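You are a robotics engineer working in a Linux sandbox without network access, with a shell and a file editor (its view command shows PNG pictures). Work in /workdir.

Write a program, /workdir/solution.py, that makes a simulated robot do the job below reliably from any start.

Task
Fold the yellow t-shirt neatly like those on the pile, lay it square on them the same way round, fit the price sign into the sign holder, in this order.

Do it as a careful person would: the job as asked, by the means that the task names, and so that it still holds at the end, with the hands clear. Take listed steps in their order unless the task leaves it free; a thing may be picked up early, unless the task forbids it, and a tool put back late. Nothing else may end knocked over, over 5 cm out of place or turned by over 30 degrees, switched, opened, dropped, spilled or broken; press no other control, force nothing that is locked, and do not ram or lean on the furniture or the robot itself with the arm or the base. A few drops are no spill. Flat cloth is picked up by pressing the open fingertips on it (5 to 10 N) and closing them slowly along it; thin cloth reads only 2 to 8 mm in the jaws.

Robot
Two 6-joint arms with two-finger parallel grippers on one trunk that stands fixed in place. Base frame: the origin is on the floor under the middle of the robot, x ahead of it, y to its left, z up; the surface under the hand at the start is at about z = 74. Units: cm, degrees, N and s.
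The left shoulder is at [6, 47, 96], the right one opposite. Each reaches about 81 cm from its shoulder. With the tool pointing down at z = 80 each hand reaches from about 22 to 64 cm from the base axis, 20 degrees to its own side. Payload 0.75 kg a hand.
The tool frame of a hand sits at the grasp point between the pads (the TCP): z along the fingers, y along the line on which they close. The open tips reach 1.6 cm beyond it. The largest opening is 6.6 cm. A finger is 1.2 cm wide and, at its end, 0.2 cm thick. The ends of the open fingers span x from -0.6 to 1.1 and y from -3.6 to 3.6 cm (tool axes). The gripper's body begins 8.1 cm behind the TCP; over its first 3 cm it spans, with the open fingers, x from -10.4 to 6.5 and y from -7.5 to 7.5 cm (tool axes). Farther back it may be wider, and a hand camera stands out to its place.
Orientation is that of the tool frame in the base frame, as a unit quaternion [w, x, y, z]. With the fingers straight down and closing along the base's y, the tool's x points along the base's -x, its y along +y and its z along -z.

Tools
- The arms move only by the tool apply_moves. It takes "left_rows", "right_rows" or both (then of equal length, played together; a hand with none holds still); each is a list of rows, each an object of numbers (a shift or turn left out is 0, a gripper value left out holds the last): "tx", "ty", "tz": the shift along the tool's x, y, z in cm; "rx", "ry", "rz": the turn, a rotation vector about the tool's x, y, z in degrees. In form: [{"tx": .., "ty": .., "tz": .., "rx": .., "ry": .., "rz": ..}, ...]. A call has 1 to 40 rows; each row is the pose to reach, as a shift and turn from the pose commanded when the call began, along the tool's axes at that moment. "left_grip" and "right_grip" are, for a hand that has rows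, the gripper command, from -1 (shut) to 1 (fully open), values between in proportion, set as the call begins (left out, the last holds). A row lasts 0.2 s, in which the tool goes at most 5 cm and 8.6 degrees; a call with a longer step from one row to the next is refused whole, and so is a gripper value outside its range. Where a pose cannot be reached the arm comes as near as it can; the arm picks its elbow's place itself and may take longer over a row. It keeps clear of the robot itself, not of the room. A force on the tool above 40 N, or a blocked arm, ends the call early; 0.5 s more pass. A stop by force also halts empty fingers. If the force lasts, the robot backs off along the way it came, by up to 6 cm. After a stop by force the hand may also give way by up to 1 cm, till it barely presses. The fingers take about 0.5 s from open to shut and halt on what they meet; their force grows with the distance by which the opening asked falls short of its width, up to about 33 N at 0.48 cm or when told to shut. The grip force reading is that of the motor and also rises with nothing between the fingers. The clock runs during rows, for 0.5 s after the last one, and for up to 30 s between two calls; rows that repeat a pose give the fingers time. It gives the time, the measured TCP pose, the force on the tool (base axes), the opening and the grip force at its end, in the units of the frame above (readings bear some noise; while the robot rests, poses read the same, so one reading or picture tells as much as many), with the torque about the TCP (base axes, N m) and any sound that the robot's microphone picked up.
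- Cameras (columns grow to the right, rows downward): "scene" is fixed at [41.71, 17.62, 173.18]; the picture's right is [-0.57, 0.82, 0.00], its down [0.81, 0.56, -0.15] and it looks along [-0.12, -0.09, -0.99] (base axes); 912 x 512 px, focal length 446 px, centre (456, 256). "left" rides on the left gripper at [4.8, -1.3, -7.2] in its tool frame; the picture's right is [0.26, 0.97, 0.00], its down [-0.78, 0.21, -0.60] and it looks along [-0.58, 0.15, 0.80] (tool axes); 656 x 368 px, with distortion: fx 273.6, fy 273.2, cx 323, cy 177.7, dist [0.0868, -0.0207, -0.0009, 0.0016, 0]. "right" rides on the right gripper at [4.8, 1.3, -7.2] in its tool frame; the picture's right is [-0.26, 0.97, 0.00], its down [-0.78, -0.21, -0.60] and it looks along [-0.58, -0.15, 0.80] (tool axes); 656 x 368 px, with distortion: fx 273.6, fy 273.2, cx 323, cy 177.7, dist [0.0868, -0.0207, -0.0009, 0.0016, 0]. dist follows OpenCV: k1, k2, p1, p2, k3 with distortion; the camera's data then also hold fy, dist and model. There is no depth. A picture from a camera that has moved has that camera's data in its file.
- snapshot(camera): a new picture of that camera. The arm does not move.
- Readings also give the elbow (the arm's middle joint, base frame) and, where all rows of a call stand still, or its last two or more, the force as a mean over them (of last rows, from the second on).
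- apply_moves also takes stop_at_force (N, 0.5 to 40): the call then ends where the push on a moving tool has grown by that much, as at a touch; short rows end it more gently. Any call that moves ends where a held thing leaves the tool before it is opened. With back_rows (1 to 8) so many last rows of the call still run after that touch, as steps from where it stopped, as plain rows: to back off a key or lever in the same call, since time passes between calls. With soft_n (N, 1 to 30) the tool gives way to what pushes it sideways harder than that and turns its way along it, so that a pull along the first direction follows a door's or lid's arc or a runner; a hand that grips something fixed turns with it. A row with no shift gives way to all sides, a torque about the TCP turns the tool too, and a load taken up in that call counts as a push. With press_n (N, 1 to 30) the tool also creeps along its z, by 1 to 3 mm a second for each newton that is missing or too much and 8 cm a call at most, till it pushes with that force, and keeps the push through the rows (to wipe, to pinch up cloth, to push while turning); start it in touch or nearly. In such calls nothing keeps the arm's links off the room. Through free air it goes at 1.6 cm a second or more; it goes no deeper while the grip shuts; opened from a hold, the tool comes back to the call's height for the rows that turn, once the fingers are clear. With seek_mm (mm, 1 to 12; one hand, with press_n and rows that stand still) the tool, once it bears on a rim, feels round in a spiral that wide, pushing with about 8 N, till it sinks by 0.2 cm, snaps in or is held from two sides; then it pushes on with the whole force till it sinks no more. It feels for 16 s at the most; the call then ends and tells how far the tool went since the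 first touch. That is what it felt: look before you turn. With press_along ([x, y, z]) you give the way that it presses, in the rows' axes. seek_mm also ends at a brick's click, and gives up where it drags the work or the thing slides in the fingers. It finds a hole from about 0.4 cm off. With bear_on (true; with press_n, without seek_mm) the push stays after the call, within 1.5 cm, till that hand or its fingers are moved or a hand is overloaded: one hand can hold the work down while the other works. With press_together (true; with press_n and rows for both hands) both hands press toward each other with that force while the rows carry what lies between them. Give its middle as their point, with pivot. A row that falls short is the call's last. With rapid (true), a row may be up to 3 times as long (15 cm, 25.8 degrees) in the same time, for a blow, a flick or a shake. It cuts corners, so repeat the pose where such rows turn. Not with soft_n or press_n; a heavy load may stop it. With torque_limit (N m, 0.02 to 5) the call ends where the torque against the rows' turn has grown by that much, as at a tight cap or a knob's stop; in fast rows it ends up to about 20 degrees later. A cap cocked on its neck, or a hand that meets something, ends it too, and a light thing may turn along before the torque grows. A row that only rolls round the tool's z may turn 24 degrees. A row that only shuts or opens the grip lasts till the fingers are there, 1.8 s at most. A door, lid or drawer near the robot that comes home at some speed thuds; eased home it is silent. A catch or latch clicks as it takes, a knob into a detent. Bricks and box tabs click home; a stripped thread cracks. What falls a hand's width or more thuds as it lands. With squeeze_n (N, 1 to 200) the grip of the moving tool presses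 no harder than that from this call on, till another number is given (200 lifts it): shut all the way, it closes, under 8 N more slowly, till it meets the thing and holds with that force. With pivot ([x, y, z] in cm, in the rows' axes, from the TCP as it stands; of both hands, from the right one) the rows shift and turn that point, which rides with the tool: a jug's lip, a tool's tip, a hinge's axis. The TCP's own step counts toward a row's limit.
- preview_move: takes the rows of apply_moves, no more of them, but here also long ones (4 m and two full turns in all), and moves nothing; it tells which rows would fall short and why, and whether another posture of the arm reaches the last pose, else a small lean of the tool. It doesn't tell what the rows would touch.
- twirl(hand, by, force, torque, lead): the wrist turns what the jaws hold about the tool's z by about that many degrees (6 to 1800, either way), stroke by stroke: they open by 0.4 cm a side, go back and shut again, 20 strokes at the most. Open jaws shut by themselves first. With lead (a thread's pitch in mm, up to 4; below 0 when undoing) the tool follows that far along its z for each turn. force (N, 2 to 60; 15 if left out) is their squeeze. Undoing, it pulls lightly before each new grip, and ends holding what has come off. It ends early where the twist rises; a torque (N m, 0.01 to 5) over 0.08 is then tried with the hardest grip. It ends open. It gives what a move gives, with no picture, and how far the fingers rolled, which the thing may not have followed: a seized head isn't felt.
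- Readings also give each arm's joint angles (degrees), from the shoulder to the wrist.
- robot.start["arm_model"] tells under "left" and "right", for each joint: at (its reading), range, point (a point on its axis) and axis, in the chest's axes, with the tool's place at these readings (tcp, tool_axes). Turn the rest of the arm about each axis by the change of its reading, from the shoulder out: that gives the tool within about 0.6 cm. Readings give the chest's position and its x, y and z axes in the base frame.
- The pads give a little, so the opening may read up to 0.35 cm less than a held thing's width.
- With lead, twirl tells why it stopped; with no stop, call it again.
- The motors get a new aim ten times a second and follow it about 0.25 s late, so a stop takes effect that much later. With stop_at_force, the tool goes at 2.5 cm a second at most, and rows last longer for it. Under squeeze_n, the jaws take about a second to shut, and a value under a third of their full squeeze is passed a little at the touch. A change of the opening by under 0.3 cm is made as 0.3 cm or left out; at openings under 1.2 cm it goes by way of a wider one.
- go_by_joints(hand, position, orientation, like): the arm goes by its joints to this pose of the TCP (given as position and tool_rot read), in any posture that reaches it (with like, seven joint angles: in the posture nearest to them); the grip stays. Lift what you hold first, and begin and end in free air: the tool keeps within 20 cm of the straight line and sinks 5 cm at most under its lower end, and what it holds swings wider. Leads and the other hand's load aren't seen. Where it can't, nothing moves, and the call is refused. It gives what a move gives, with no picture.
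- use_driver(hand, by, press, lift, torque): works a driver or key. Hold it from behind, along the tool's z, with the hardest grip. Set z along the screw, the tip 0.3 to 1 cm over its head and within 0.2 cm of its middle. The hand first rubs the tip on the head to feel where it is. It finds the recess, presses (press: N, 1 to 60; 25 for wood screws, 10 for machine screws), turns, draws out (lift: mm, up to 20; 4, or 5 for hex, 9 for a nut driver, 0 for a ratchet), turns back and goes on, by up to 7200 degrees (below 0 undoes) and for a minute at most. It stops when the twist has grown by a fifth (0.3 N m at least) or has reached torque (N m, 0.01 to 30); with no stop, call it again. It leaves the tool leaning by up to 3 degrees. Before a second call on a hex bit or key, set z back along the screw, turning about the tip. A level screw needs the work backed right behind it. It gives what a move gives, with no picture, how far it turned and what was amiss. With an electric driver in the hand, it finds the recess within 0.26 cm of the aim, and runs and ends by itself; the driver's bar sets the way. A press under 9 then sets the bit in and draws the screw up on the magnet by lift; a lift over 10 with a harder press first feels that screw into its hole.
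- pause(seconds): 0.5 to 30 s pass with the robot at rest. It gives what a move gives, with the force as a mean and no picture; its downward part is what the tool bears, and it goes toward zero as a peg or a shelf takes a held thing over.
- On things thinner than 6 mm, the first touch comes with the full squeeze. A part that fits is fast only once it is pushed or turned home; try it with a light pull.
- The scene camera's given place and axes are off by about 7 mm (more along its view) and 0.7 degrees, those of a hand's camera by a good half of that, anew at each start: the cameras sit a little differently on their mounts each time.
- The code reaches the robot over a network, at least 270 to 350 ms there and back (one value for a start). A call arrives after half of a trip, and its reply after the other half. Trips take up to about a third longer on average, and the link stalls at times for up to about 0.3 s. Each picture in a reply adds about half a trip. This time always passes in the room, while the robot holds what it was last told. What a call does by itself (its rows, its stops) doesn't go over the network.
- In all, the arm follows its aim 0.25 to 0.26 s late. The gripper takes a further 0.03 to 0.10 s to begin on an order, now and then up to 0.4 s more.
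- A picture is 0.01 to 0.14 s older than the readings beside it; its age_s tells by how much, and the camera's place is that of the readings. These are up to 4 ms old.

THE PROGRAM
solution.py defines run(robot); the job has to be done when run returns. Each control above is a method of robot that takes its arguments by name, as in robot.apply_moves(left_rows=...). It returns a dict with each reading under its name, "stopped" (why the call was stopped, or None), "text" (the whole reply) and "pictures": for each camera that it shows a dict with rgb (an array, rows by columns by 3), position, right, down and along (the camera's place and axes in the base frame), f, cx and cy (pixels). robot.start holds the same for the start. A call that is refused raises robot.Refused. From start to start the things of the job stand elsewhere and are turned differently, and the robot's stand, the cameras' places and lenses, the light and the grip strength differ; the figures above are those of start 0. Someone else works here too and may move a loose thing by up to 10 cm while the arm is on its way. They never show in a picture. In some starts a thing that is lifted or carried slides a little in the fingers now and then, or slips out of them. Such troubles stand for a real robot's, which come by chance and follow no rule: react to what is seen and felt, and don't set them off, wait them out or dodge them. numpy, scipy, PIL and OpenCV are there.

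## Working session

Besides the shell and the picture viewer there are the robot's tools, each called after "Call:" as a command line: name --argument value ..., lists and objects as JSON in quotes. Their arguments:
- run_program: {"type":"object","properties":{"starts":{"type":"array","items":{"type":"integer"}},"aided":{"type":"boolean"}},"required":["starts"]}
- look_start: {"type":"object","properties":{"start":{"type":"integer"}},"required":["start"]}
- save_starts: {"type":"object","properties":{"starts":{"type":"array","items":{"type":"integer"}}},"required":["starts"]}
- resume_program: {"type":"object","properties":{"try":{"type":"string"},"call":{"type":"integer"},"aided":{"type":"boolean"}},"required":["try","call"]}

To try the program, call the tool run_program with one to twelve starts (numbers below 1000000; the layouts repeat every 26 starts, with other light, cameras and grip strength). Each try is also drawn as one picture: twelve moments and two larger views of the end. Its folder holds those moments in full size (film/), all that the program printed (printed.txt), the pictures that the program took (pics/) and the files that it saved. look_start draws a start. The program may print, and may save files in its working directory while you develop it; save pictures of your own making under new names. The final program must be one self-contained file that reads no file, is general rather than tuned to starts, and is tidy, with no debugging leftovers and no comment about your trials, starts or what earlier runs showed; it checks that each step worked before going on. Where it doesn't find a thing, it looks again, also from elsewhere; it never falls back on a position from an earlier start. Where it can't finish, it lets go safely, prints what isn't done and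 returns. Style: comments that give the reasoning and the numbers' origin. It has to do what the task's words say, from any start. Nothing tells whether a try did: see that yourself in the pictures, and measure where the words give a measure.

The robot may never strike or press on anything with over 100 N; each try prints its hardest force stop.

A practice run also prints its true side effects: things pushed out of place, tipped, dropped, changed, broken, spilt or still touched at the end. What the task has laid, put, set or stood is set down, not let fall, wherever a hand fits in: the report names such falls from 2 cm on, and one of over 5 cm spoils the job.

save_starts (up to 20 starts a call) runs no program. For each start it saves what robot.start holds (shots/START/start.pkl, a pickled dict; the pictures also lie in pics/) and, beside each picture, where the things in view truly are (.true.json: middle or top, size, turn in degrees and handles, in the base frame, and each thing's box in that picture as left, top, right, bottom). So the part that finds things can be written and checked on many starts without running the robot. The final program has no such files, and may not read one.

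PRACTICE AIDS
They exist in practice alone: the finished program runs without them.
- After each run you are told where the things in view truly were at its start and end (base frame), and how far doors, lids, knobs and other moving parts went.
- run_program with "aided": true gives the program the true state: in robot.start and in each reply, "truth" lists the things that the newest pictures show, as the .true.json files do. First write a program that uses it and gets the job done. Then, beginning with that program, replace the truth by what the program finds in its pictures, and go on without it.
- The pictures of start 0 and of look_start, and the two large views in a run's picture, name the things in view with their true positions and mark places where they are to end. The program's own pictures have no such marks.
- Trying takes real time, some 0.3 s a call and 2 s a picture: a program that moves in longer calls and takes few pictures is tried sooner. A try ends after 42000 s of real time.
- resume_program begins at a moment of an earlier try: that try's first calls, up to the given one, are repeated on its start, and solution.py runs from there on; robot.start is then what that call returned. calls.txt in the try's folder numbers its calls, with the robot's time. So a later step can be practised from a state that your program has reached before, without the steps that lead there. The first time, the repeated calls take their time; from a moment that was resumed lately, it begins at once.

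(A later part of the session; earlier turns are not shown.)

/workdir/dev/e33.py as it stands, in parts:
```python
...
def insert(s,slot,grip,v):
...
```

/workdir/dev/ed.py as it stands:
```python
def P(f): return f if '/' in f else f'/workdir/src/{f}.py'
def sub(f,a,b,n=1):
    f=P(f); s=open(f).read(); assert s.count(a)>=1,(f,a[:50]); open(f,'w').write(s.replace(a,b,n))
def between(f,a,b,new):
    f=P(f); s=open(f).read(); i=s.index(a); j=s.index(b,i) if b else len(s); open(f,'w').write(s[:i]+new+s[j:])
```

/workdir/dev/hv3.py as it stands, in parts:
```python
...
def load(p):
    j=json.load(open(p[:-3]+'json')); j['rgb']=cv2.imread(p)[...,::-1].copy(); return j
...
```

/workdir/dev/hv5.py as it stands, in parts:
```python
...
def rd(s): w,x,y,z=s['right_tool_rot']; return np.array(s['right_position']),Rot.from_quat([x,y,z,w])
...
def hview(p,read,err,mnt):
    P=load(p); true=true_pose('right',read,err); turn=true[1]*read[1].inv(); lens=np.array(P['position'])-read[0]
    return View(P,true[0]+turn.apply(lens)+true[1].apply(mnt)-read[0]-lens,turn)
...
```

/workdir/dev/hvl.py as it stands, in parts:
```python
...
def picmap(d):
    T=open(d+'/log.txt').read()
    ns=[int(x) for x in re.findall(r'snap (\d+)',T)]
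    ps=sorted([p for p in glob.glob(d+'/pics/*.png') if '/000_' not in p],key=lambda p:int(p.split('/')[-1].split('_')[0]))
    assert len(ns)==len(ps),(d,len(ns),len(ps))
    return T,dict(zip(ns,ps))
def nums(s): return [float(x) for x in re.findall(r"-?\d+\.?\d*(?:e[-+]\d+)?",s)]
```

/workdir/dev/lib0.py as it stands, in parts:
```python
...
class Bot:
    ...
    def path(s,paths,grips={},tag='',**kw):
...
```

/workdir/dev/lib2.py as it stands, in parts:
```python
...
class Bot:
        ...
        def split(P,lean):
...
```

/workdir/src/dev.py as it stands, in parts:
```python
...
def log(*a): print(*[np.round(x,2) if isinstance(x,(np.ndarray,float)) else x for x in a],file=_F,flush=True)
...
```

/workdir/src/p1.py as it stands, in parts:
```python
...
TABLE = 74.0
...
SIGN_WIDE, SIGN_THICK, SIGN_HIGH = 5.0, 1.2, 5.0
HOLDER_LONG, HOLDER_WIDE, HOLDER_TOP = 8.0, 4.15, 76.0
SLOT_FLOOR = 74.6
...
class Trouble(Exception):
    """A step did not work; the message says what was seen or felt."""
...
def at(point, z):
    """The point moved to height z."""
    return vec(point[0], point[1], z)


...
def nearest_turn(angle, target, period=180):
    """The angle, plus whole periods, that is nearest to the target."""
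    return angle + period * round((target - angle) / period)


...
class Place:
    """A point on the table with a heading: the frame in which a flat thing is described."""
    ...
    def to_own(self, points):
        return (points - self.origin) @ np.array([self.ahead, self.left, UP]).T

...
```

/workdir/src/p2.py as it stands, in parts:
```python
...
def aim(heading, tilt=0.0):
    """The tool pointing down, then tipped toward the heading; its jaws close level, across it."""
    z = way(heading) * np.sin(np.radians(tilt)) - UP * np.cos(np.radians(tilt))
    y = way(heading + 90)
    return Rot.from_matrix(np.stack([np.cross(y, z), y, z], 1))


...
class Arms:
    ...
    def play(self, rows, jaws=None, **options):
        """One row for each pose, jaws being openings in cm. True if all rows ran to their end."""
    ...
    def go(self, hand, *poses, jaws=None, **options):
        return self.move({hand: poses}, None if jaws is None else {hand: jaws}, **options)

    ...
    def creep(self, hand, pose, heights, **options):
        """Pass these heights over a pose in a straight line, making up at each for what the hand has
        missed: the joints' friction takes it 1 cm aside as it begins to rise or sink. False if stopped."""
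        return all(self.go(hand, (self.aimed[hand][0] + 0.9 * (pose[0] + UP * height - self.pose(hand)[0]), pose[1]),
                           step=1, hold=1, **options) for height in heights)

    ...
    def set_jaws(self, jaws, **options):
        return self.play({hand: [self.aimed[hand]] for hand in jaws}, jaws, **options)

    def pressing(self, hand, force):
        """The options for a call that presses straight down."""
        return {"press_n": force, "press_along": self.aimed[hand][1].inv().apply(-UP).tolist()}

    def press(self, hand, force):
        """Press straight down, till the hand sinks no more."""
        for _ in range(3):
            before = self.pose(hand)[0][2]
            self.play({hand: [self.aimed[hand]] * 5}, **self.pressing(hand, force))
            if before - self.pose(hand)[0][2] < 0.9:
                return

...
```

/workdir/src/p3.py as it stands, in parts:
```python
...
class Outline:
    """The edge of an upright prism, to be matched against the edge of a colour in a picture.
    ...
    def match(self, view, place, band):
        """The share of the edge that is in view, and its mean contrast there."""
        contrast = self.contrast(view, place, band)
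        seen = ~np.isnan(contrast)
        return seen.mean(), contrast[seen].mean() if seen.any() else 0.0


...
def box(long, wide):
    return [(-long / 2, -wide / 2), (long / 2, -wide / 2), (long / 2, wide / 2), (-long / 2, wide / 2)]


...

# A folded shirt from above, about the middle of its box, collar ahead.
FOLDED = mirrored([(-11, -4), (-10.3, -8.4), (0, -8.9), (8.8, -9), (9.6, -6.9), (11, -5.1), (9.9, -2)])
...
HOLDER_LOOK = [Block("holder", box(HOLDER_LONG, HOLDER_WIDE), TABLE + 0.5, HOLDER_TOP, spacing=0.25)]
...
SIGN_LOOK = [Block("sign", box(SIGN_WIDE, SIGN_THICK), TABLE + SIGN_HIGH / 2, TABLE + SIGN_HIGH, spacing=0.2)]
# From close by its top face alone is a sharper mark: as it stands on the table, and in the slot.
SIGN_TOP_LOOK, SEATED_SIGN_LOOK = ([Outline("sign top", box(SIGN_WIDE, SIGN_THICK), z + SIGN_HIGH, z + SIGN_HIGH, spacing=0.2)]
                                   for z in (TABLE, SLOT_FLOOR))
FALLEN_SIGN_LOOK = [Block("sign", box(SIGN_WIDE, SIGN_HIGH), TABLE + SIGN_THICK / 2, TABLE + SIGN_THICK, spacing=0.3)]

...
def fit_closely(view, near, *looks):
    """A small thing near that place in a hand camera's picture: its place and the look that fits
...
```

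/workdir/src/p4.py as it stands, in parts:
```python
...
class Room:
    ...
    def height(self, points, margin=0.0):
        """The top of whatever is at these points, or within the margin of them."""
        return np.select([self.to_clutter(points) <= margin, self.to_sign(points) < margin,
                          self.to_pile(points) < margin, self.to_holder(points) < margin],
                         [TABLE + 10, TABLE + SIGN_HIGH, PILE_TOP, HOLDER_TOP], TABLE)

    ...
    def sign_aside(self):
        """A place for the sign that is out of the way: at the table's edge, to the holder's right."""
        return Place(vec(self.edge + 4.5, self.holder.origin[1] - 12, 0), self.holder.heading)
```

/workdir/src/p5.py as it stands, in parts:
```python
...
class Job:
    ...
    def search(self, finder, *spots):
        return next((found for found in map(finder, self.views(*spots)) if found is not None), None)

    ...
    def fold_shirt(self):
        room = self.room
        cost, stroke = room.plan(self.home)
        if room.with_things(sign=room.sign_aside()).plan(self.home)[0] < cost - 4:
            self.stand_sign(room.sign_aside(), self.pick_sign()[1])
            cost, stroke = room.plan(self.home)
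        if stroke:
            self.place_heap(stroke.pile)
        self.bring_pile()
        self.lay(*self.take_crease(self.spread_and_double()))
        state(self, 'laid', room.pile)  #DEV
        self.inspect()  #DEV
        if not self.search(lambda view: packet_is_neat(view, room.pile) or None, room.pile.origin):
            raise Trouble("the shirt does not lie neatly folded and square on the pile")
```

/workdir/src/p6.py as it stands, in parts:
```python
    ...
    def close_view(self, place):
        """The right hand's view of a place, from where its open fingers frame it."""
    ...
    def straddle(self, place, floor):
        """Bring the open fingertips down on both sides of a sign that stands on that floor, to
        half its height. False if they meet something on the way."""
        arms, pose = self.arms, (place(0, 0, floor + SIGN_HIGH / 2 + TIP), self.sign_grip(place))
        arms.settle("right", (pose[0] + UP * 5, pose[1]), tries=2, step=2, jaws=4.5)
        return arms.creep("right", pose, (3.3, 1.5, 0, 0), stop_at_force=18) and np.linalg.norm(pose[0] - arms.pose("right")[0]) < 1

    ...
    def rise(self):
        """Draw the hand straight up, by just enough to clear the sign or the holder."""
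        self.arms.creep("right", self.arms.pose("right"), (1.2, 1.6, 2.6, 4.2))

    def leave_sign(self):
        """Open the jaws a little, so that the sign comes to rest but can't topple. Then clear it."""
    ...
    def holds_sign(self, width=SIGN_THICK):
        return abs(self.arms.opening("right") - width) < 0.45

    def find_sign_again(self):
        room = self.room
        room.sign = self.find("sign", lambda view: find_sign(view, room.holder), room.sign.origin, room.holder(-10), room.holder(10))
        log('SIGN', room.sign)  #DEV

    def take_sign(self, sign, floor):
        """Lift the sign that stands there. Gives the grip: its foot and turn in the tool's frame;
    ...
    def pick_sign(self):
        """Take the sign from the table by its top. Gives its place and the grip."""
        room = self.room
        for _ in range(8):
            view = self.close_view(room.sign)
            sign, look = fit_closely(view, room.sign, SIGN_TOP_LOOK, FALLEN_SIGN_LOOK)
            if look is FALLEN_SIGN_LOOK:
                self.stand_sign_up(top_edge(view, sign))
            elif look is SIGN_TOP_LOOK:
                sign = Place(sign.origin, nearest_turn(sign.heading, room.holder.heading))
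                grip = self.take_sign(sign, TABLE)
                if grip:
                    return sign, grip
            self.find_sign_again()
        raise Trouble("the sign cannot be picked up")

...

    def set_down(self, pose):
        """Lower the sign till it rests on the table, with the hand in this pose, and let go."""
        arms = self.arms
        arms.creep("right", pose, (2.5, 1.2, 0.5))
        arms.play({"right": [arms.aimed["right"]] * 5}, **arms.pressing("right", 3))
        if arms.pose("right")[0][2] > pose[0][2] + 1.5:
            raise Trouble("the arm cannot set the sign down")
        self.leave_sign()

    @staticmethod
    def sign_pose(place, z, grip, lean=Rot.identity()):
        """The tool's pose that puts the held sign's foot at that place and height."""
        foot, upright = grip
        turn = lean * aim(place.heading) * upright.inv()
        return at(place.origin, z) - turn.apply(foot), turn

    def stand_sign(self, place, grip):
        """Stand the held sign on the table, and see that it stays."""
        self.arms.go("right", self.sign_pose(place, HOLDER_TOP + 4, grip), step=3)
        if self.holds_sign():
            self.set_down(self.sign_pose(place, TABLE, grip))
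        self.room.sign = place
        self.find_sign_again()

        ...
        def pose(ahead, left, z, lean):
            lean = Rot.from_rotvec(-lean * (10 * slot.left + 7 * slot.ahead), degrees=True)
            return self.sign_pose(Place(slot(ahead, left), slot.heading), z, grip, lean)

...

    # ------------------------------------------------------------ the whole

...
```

```bash
cd /workdir; cat > /tmp/e.py <<'E'
import sys; sys.path.insert(0,'dev')
from ed import *
between('p3','# From close by its top face','FALLEN_SIGN_LOOK =','''SIGN_TOP_LOOK, SEATED_SIGN_LOOK = top_outlines(TABLE + SIGN_HIGH), top_outlines(SLOT_FLOOR + SIGN_HIGH)
''')
sub('p3','''# A folded shirt from above''','''def top_outlines(z):
    """The sign's top face from close behind it, and the edge where its darker end face begins."""
    corners = box(SIGN_WIDE, SIGN_THICK)
    return [Outline("sign top", corners, z, z, spacing=0.2), Outline("light", corners[::-3], z, z, closed=False, spacing=0.3)]


# A folded shirt from above''')
between('p6','    def set_down','    @staticmethod','''    def set_down(self, pose):
        """Lower the sign till it rests on the table, with the hand in about this pose, and let go."""
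        arms = self.arms
        arms.creep("right", pose, (3, 1.5, 0.5), stop_at_force=14)
        arms.press("right", 4)
        # A sign that has slid in the fingers lands early, by half its height at most.
        if arms.pose("right")[0][2] > pose[0][2] + SIGN_HIGH / 2:
            raise Trouble("the arm cannot set the sign down")
        self.leave_sign()

''')
between('p6','    def sign_pose','    # ------------------------------------------------------------ the whole','''    def sign_pose(place, z, grip):
        """The tool's pose that puts the held sign's foot at that place and height."""
        foot, upright = grip
        turn = aim(place.heading) * upright.inv()
        return at(place.origin, z) - turn.apply(foot), turn

    def stand_sign_aside(self, grip):
        """Stand the held sign on a free part of the table, and see that it stays."""
        place = self.room.sign_aside()
        self.arms.go("right", self.sign_pose(place, HOLDER_TOP + 4, grip), step=3)
        if self.holds_sign():
            self.set_down(self.sign_pose(place, TABLE, grip))
        self.room.sign = place
        self.find_sign_again()

    def insert_sign(self, slot, grip):
        """Lower the sign into the slot, feeling round for it if the sign lands on the rim.
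        True if it has sunk in."""
        arms = self.arms

        def depth():
            point, turn = arms.pose("right")
            log('FOOT', point + turn.apply(grip[0]))  #DEV
            return HOLDER_TOP - (point + turn.apply(grip[0]))[2]

        arms.go("right", self.sign_pose(slot, HOLDER_TOP + 4, grip), step=3)
        if not self.holds_sign():
            return False
        arms.creep("right", self.sign_pose(slot, HOLDER_TOP, grip), (2.5, 1.4, 0.6, 0.1, -0.3))
        arms.play({"right": [arms.aimed["right"]] * 10}, **arms.pressing("right", 3))
        if depth() < 1 and self.holds_sign():
            arms.play({"right": [arms.aimed["right"]] * 8}, seek_mm=5, **arms.pressing("right", 4))
        # The soft arm may be bent against the slot's side, and would spring back on letting go.
        arms.play({"right": [arms.aimed["right"]] * 8}, soft_n=1)
        return self.holds_sign() and depth() > 0.65

    def sign_is_home(self, slot):
        """Look at the sign in its holder, and right it if it leans sideways in the slot's play."""
        for _ in range(3):
            view = self.close_view(slot)
            slot, top = fit_closely(view, slot, HOLDER_LOOK)[0] or slot, fit_closely(view, slot, SEATED_SIGN_LOOK)[0]
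            log('SEATED', top and slot.to_own(top.origin), top and SEATED_SIGN_LOOK[1].match(view, top, 0.4)[1])  #DEV
            # Upright, its top is within 0.4 cm of the slot's middle; leaning, about 1 cm off.
            if top and abs(slot.to_own(top.origin)[1]) < 0.5:
                # With a corner caught on the rim, the end face is hidden.
                return abs(slot.to_own(top.origin)[0]) < 0.7 and SEATED_SIGN_LOOK[1].match(view, top, 0.4)[1] > 0.35
            if self.straddle(slot, SLOT_FLOOR):
                self.arms.set_jaws({"right": SIGN_THICK + 0.2})
            self.leave_sign()
        return False

    def fit_sign(self):
        room = self.room
        self.find_sign_again()
        # After a miss the aim is varied by what the look at the holder may be off.
        for ahead, left in ((0, 0), (0, 0), (-0.3, 0.2), (0.3, -0.2), (-0.3, -0.2), (0.3, 0.2)):
            slot = fit_closely(self.close_view(room.holder), room.holder, HOLDER_LOOK)[0] or room.holder
            grip = self.pick_sign()
            if self.insert_sign(Place(slot(ahead, left), slot.heading), grip):
                self.leave_sign()
                if self.sign_is_home(slot):
                    room.sign = slot
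                    return
                grip = self.take_sign(slot, SLOT_FLOOR)
            else:
                self.rise()
            if grip and self.holds_sign():
                self.stand_sign_aside(grip)
            else:
                self.find_sign_again()
        raise Trouble("the sign does not go into the slot")

''')
sub('p6','Gives its place and the grip."""','Gives the grip."""')
sub('p6','''                sign = Place(sign.origin, nearest_turn(sign.heading, room.holder.heading))
                grip = self.take_sign(sign, TABLE)
                if grip:
                    return sign, grip
''','''                grip = self.take_sign(Place(sign.origin, nearest_turn(sign.heading, room.holder.heading)), TABLE)
                if grip:
                    return grip
''')
sub('p5','self.stand_sign(room.sign_aside(), self.pick_sign()[1])','self.stand_sign_aside(self.pick_sign())')
E
python3 /tmp/e.py; cat > dev/hv12.py <<'E'
import sys,os; sys.path.insert(0,'dev')
from hv5 import *
for d in sorted(glob.glob('runs/045_*')):
    T,M=picmap(d); S={s['n']:s for s in pickle.load(open(d+'/snaps.pkl','rb'))}; err=np.array(nums(re.search('CAL.*',T).group(0))[-4:]); mt=np.array(nums(re.search('MOUNT.*',T).group(0))[:3]); G=[]; Q=[]; B=T.split('TRIAL')
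    for a,blk in zip(B,B[1:]):
        L=a.split('\n'); g=lambda p:[nums(l) for l in L if l.startswith(p)]
        n=int(g('  snap')[-1][0]); c=g('CLOSE')[-1]; s0=Place(c[2:4],c[4]); v=hview(M[n],rd(S[n]),err,mt); s=fit_closely(v,Place(s0(1.2,-.7),s0.heading+8),SIGN_TOP_LOOK)[0]; Q.append([*s0.to_own(s.origin)[:2],s.heading-s0.heading])
        if 'SEATED' not in blk: continue
        L=blk.split('SEATED')[0].split('\n')
        n=int(g('  snap')[-2][0]); cl=g('CLOSE')[0]; fr=g('TS free')[0]; v=hview(M[n],rd(S[n]),err,mt); h=Place(cl[2:4],cl[4])
        t=fit_closely(v,h,SEATED_SIGN_LOOK)[0]
        if not t: print('   none',fr); continue
        row=[*h.to_own(t.origin)[:2],*[o.match(v,t,.4)[1] for o in SEATED_SIGN_LOOK]]
        if fr[2]>77.25: print('   jam',fr,np.array(row))
        elif fr[4]<3: G.append(row)
        elif abs(row[1])<.7: print('   lean',fr,np.array(row))
    print(d[14:],np.min(G,0),np.max(G,0),'pick',np.min(Q,0),np.max(Q,0))
E
python3 dev/hv12.py
```

```text
158 [-0.31 -0.19  0.67  0.8 ] [0.07 0.05 0.78 1.04] pick [-0.03 -0.06 -0.87] [0.08 0.04 0.69]
   lean [0.1, 0.5, 77.1, -90.0, 16.0] [-0.19  0.69  0.61  0.42]
   lean [-0.1, 0.5, 77.1, -90.0, 16.0] [-0.29  0.6   0.57  0.36]
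   jam [-0.1, 0.6, 77.7, -87.0, 24.0] [-0.51  0.79  0.59  0.9 ]
   lean [-0.0, 0.5, 77.1, -90.0, 16.0] [-0.27  0.66  0.57  0.39]
160 [-1.02 -0.    0.62  0.02] [0.45 0.18 0.73 1.2 ] pick [-0.03 -0.16 -4.22] [0.39 0.16 5.11]
   lean [-0.1, 0.5, 77.1, -90.0, 16.0] [-0.2   0.66  0.58  0.61]
161 [-0.1  -0.21  0.7   0.62] [0.28 0.03 0.8  1.14] pick [-0.   -0.06 -0.34] [0.1  0.05 0.28]
   lean [-0.1, 0.4, 77.1, -90.0, 12.0] [-0.2   0.65  0.7   0.62]
164 [-0.25 -0.15  0.83  0.91] [0.07 0.12 0.9  1.17] pick [-0.05 -0.03 -0.13] [0.04 0.05 0.03]
   jam [-0.0, 0.1, 77.7, -89.0, 18.0] [-0.75  0.02  0.7   1.86]
   lean [-0.1, 0.5, 77.1, -90.0, 16.0] [-0.25  0.68  0.58  0.55]
169 [-0.19 -0.14  0.79  0.95] [0.03 0.08 0.88 1.25] pick [-0.03 -0.05 -0.09] [0.07 0.05 0.05]
   jam [-0.3, 0.6, 77.7, -86.0, 23.0] [-0.34  1.18  0.55 -0.03]
172 [-0.37 -0.22  0.65  1.17] [0.02 0.04 0.73 1.49] pick [-0.02 -0.04 -1.03] [0.1  0.04 0.29]
   lean [-0.0, 0.4, 77.1, -90.0, 12.0] [0.04 0.62 0.7  0.77]
173 [-0.15 -0.29  0.69  0.95] [ 0.06 -0.05  0.75  1.13] pick [-0.05 -0.06 -1.36] [0.03 0.04 0.04]
174 [-0.29 -0.16  0.63  0.85] [-0.01  0.18  0.69  1.12] pick [-0.03 -0.06 -0.66] [0.12 0.05 0.43]
   jam [0.2, 0.1, 77.7, -90.0, 19.0] [-0.69  0.25  0.61  1.49]
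   lean [0.1, 0.5, 77.1, -90.0, 16.0] [-0.01  0.65  0.33  0.71]
   lean [0.1, 0.2, 77.1, -90.0, 9.0] [-0.09  0.48  0.76  0.81]
   none [0.1, 0.5, 77.1, -90.0, 16.0]
175 [-0.38 -0.15  0.69  0.85] [-0.04 -0.1   0.73  1.15] pick [-0.05 -0.02 -0.15] [0.04 0.04 1.24]
   jam [-0.2, 0.5, 77.7, -88.0, 23.0] [-0.56  0.91  0.64  0.77]
   jam [-0.3, 0.6, 77.7, -87.0, 22.0] [-0.84  1.01  0.69  1.13]
   jam [-0.4, 0.6, 77.7, -86.0, 22.0] [-0.92  0.91  0.65  0.87]
180 [-0.19 -0.21  0.64  0.68] [0.02 0.2  0.74 0.9 ] pick [-0.05 -0.05 -0.98] [0.06 0.07 0.05]
181 [-0.17 -0.34  0.65  0.53] [0.24 0.08 0.74 1.05] pick [-0.04 -0.08 -1.81] [0.06 0.06 0.22]
190 [-0.22 -0.19  0.78  0.98] [-0.08 -0.05  0.85  1.05] pick [-0.04 -0.04 -0.29] [ 0.05  0.02 -0.02]
```

```bash
cd /workdir && ls && wc -l src/*.py
```

```text
dev
final.sh
mk.sh
pics
runs
shots
solution.py
src
start0
view
    60 src/dev.py
   119 src/p1.py
   296 src/p2.py
   471 src/p3.py
   234 src/p4.py
   561 src/p5.py
   222 src/p6.py
  1963 total
```

```bash
cd /workdir && cat src/p6.py
```

```text
    # ------------------------------------------------------------ the sign

    def sign_grip(self, place):
        """The tool's turn for a sign at that place: in its plane, tipped just enough for the holder."""
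        holder = self.room.holder
        tilt = next((tilt for tilt in range(0, 45, 5) if posture("right", holder(0, 0, 85), aim(holder.heading, tilt))[0] > 1), 45)
        return aim(place.heading, tilt)

    def close_view(self, place):
        """The right hand's view of a place, from where its open fingers frame it."""
        turn = self.sign_grip(place)
        back = 2 + 3 * np.linalg.norm(turn.apply(UP)[:2])         # a tipped hand looks farther ahead
        point, turn = leaned("right", place(-back, 0, 84.5), turn, 0.5)
        if np.linalg.norm(self.arms.pose("right")[0] - point) > 25:
            self.arms.go("right", leaned("right", at(point, 95), turn))
        self.arms.go("right", leaned("right", point + UP * 3, turn), jaws=6.6)
        self.arms.settle("right", (point, turn), tries=2, step=2, hold=1)
        return self.hand_view("right")

    def straddle(self, place, floor):
        """Bring the open fingertips down on both sides of a sign that stands on that floor, to
        half its height. False if they meet something on the way."""
        arms, pose = self.arms, (place(0, 0, floor + SIGN_HIGH / 2 + TIP), self.sign_grip(place))
        arms.settle("right", (pose[0] + UP * 5, pose[1]), tries=2, step=2, jaws=4.5)
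        return arms.creep("right", pose, (3.3, 1.5, 0, 0), stop_at_force=18) and np.linalg.norm(pose[0] - arms.pose("right")[0]) < 1

    def shut_on_sign(self):
        self.arms.set_jaws({"right": 0})
        self.taken_at["right"] = self.arms.pose("right")

    def rise(self):
        """Draw the hand straight up, by just enough to clear the sign or the holder."""
        self.arms.creep("right", self.arms.pose("right"), (1.2, 1.6, 2.6, 4.2))

    def leave_sign(self):
        """Open the jaws a little, so that the sign comes to rest but can't topple. Then clear it."""
        arms = self.arms
        for more in (0.6, 2.5):
            arms.set_jaws({"right": arms.opening("right") + more})
        self.rise()
        arms.lift(["right"], 4)
        self.taken_at.clear()

    def holds_sign(self, width=SIGN_THICK):
        return abs(self.arms.opening("right") - width) < 0.45

    def find_sign_again(self):
        room = self.room
        room.sign = self.find("sign", lambda view: find_sign(view, room.holder), room.sign.origin, room.holder(-10), room.holder(10))
        log('SIGN', room.sign)  #DEV

    def take_sign(self, sign, floor):
        """Lift the sign that stands there. Gives the grip: its foot and turn in the tool's frame;
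        None if it isn't held."""
        if self.straddle(sign, floor):
            self.shut_on_sign()
            point, turn = self.arms.pose("right")
            upright = aim(heading_of(turn.apply([0, 1, 0])) - 90)
            foot = sign(0, 0, floor) - point
            foot -= upright.apply([0, 1, 0]) * (foot @ upright.apply([0, 1, 0]))     # the jaws centre it
            if self.holds_sign():
                self.rise()
            if self.holds_sign():
                return turn.inv().apply(foot), turn.inv() * upright
        self.leave_sign()
        return None

    def pick_sign(self):
        """Take the sign from the table by its top. Gives the grip."""
        room = self.room
        for _ in range(8):
            view = self.close_view(room.sign)
            sign, look = fit_closely(view, room.sign, SIGN_TOP_LOOK, FALLEN_SIGN_LOOK)
            if look is FALLEN_SIGN_LOOK:
                self.stand_sign_up(top_edge(view, sign))
            elif look is SIGN_TOP_LOOK:
                grip = self.take_sign(Place(sign.origin, nearest_turn(sign.heading, room.holder.heading)), TABLE)
                if grip:
                    return grip
            self.find_sign_again()
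        raise Trouble("the sign cannot be picked up")

    def stand_sign_up(self, lying):
        """Take the fallen sign across its width, and stand it aside with the hand tipped the other
        way. Where the arm has no room for that, the sign is laid there with its top toward the arm."""
        arms, room = self.arms, self.room
        goal, options = room.sign_aside(), []
        for tilt, roll in combinations(range(-30, 51, 5), (0, 180)):
            point, turn = touching(lying(1, 0, TABLE + 0.1), lying.heading + 180, tilt)
            point = point + UP * max(TABLE + 0.1 - point[2] + TIP * np.cos(np.radians(tilt)), 0)
            pick = (point, turn * Rot.from_euler("z", roll, degrees=True))
            foot, ease = lying(-SIGN_HIGH / 2, 0, TABLE + SIGN_THICK / 2) - point, room.ease(pick)
            for upright, yaw in combinations((0, 1), range(0, 360, 20)) if ease > 0 else ():
                change = Rot.from_euler("z", yaw, degrees=True) * Rot.from_rotvec(-90 * upright * lying.left, degrees=True)
                put = (goal(0, 0, TABLE + SIGN_THICK / 2 * (1 - upright)) - change.apply(foot), change * pick[1])
                spare, askew = min(ease, room.ease(put)), abs(wrap(lying.heading + yaw + 180 - bearing("right", goal.origin)))
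                if spare > 0:
                    options.append((min(spare, 1.5) + (3 if upright else -askew / 30) - change.magnitude() / 5, len(options), pick, put))
        if not options:
            raise Trouble("the fallen sign lies out of reach")
        pick, put = max(options)[2:]
        log('STAND UP', pick[0], pick[1].apply(UP), put[0], put[1].apply(UP))  #DEV
        arms.touch_down({"right": pick}, {"right": 6.6})
        self.shut_on_sign()
        # If the jaws tip the sign onto its side, the same move still brings its top up.
        if self.holds_sign(SIGN_WIDE) or self.holds_sign():
            arms.go("right", *[leaned("right", at(point, 84), turn, 0.5) for point, turn in (pick, put)], step=3)
            self.set_down(put)
            room.sign = goal
        else:
            self.release(["right"], 6.6)

    def set_down(self, pose):
        """Lower the sign till it rests on the table, with the hand in about this pose, and let go."""
        arms = self.arms
        arms.creep("right", pose, (3, 1.5, 0.5), stop_at_force=14)
        arms.press("right", 4)
        # A sign that has slid in the fingers lands early, by half its height at most.
        if arms.pose("right")[0][2] > pose[0][2] + SIGN_HIGH / 2:
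            raise Trouble("the arm cannot set the sign down")
        self.leave_sign()

    @staticmethod
    def sign_pose(place, z, grip):
        """The tool's pose that puts the held sign's foot at that place and height."""
        foot, upright = grip
        turn = aim(place.heading) * upright.inv()
        return at(place.origin, z) - turn.apply(foot), turn

    def stand_sign_aside(self, grip):
        """Stand the held sign on a free part of the table, and see that it stays."""
        place = self.room.sign_aside()
        self.arms.go("right", self.sign_pose(place, HOLDER_TOP + 4, grip), step=3)
        if self.holds_sign():
            self.set_down(self.sign_pose(place, TABLE, grip))
        self.room.sign = place
        self.find_sign_again()

    def insert_sign(self, slot, grip):
        """Lower the sign into the slot, feeling round for it if the sign lands on the rim.
        True if it has sunk in."""
        arms = self.arms

        def depth():
            point, turn = arms.pose("right")
            log('FOOT', point + turn.apply(grip[0]))  #DEV
            return HOLDER_TOP - (point + turn.apply(grip[0]))[2]

        arms.go("right", self.sign_pose(slot, HOLDER_TOP + 4, grip), step=3)
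        if not self.holds_sign():
            return False
        arms.creep("right", self.sign_pose(slot, HOLDER_TOP, grip), (2.5, 1.4, 0.6, 0.1, -0.3))
        arms.play({"right": [arms.aimed["right"]] * 10}, **arms.pressing("right", 3))
        if depth() < 1 and self.holds_sign():
            arms.play({"right": [arms.aimed["right"]] * 8}, seek_mm=5, **arms.pressing("right", 4))
        # The soft arm may be bent against the slot's side, and would spring back on letting go.
        arms.play({"right": [arms.aimed["right"]] * 8}, soft_n=1)
        return self.holds_sign() and depth() > 0.65

    def sign_is_home(self, slot):
        """Look at the sign in its holder, and right it if it leans sideways in the slot's play."""
        for _ in range(3):
            view = self.close_view(slot)
            slot, top = fit_closely(view, slot, HOLDER_LOOK)[0] or slot, fit_closely(view, slot, SEATED_SIGN_LOOK)[0]
            log('SEATED', top and slot.to_own(top.origin), top and SEATED_SIGN_LOOK[1].match(view, top, 0.4)[1])  #DEV
            # Upright, its top is within 0.4 cm of the slot's middle; leaning, about 1 cm off.
            if top and abs(slot.to_own(top.origin)[1]) < 0.5:
                # With a corner caught on the rim, the end face is hidden.
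                return abs(slot.to_own(top.origin)[0]) < 0.7 and SEATED_SIGN_LOOK[1].match(view, top, 0.4)[1] > 0.35
            if self.straddle(slot, SLOT_FLOOR):
                self.arms.set_jaws({"right": SIGN_THICK + 0.2})
            self.leave_sign()
        return False

    def fit_sign(self):
        room = self.room
        self.find_sign_again()
        # After a miss the aim is varied by what the look at the holder may be off.
        for ahead, left in ((0, 0), (0, 0), (-0.3, 0.2), (0.3, -0.2), (-0.3, -0.2), (0.3, 0.2)):
            slot = fit_closely(self.close_view(room.holder), room.holder, HOLDER_LOOK)[0] or room.holder
            grip = self.pick_sign()
            if self.insert_sign(Place(slot(ahead, left), slot.heading), grip):
                self.leave_sign()
                if self.sign_is_home(slot):
                    room.sign = slot
                    return
                grip = self.take_sign(slot, SLOT_FLOOR)
            else:
                self.rise()
            if grip and self.holds_sign():
                self.stand_sign_aside(grip)
            else:
                self.find_sign_again()
        raise Trouble("the sign does not go into the slot")

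    # ------------------------------------------------------------ the whole

    def attempt(self, what, step):
        """Carry out a step and clear the hands. If it fails, say what is not done, and why."""
        try:
            step()
        except (Trouble, self.robot.Refused) as trouble:
            print(f"Not done: {what}; {trouble}.")
            log('TROUBLE', trouble)  #DEV
            return False
        finally:
            self.let_go()
        return True


def run(robot):
    job = Job(robot)
    if job.attempt("any part of the job", job.survey):
        # The pile goes back to its place, and the sign into its holder, even if the fold fails.
        done = [job.attempt("folding the t-shirt onto the pile", job.fold_shirt),
                job.attempt("pushing the pile back", job.push_pile),
                job.attempt("fitting the price sign", job.fit_sign),
                # The sign may have stood in the way of a push.
                job.attempt("leaving the pile in its place", job.return_pile)]
        if all(done):
            print("Done: the t-shirt lies folded on the pile, and the price sign is in its holder.")
```

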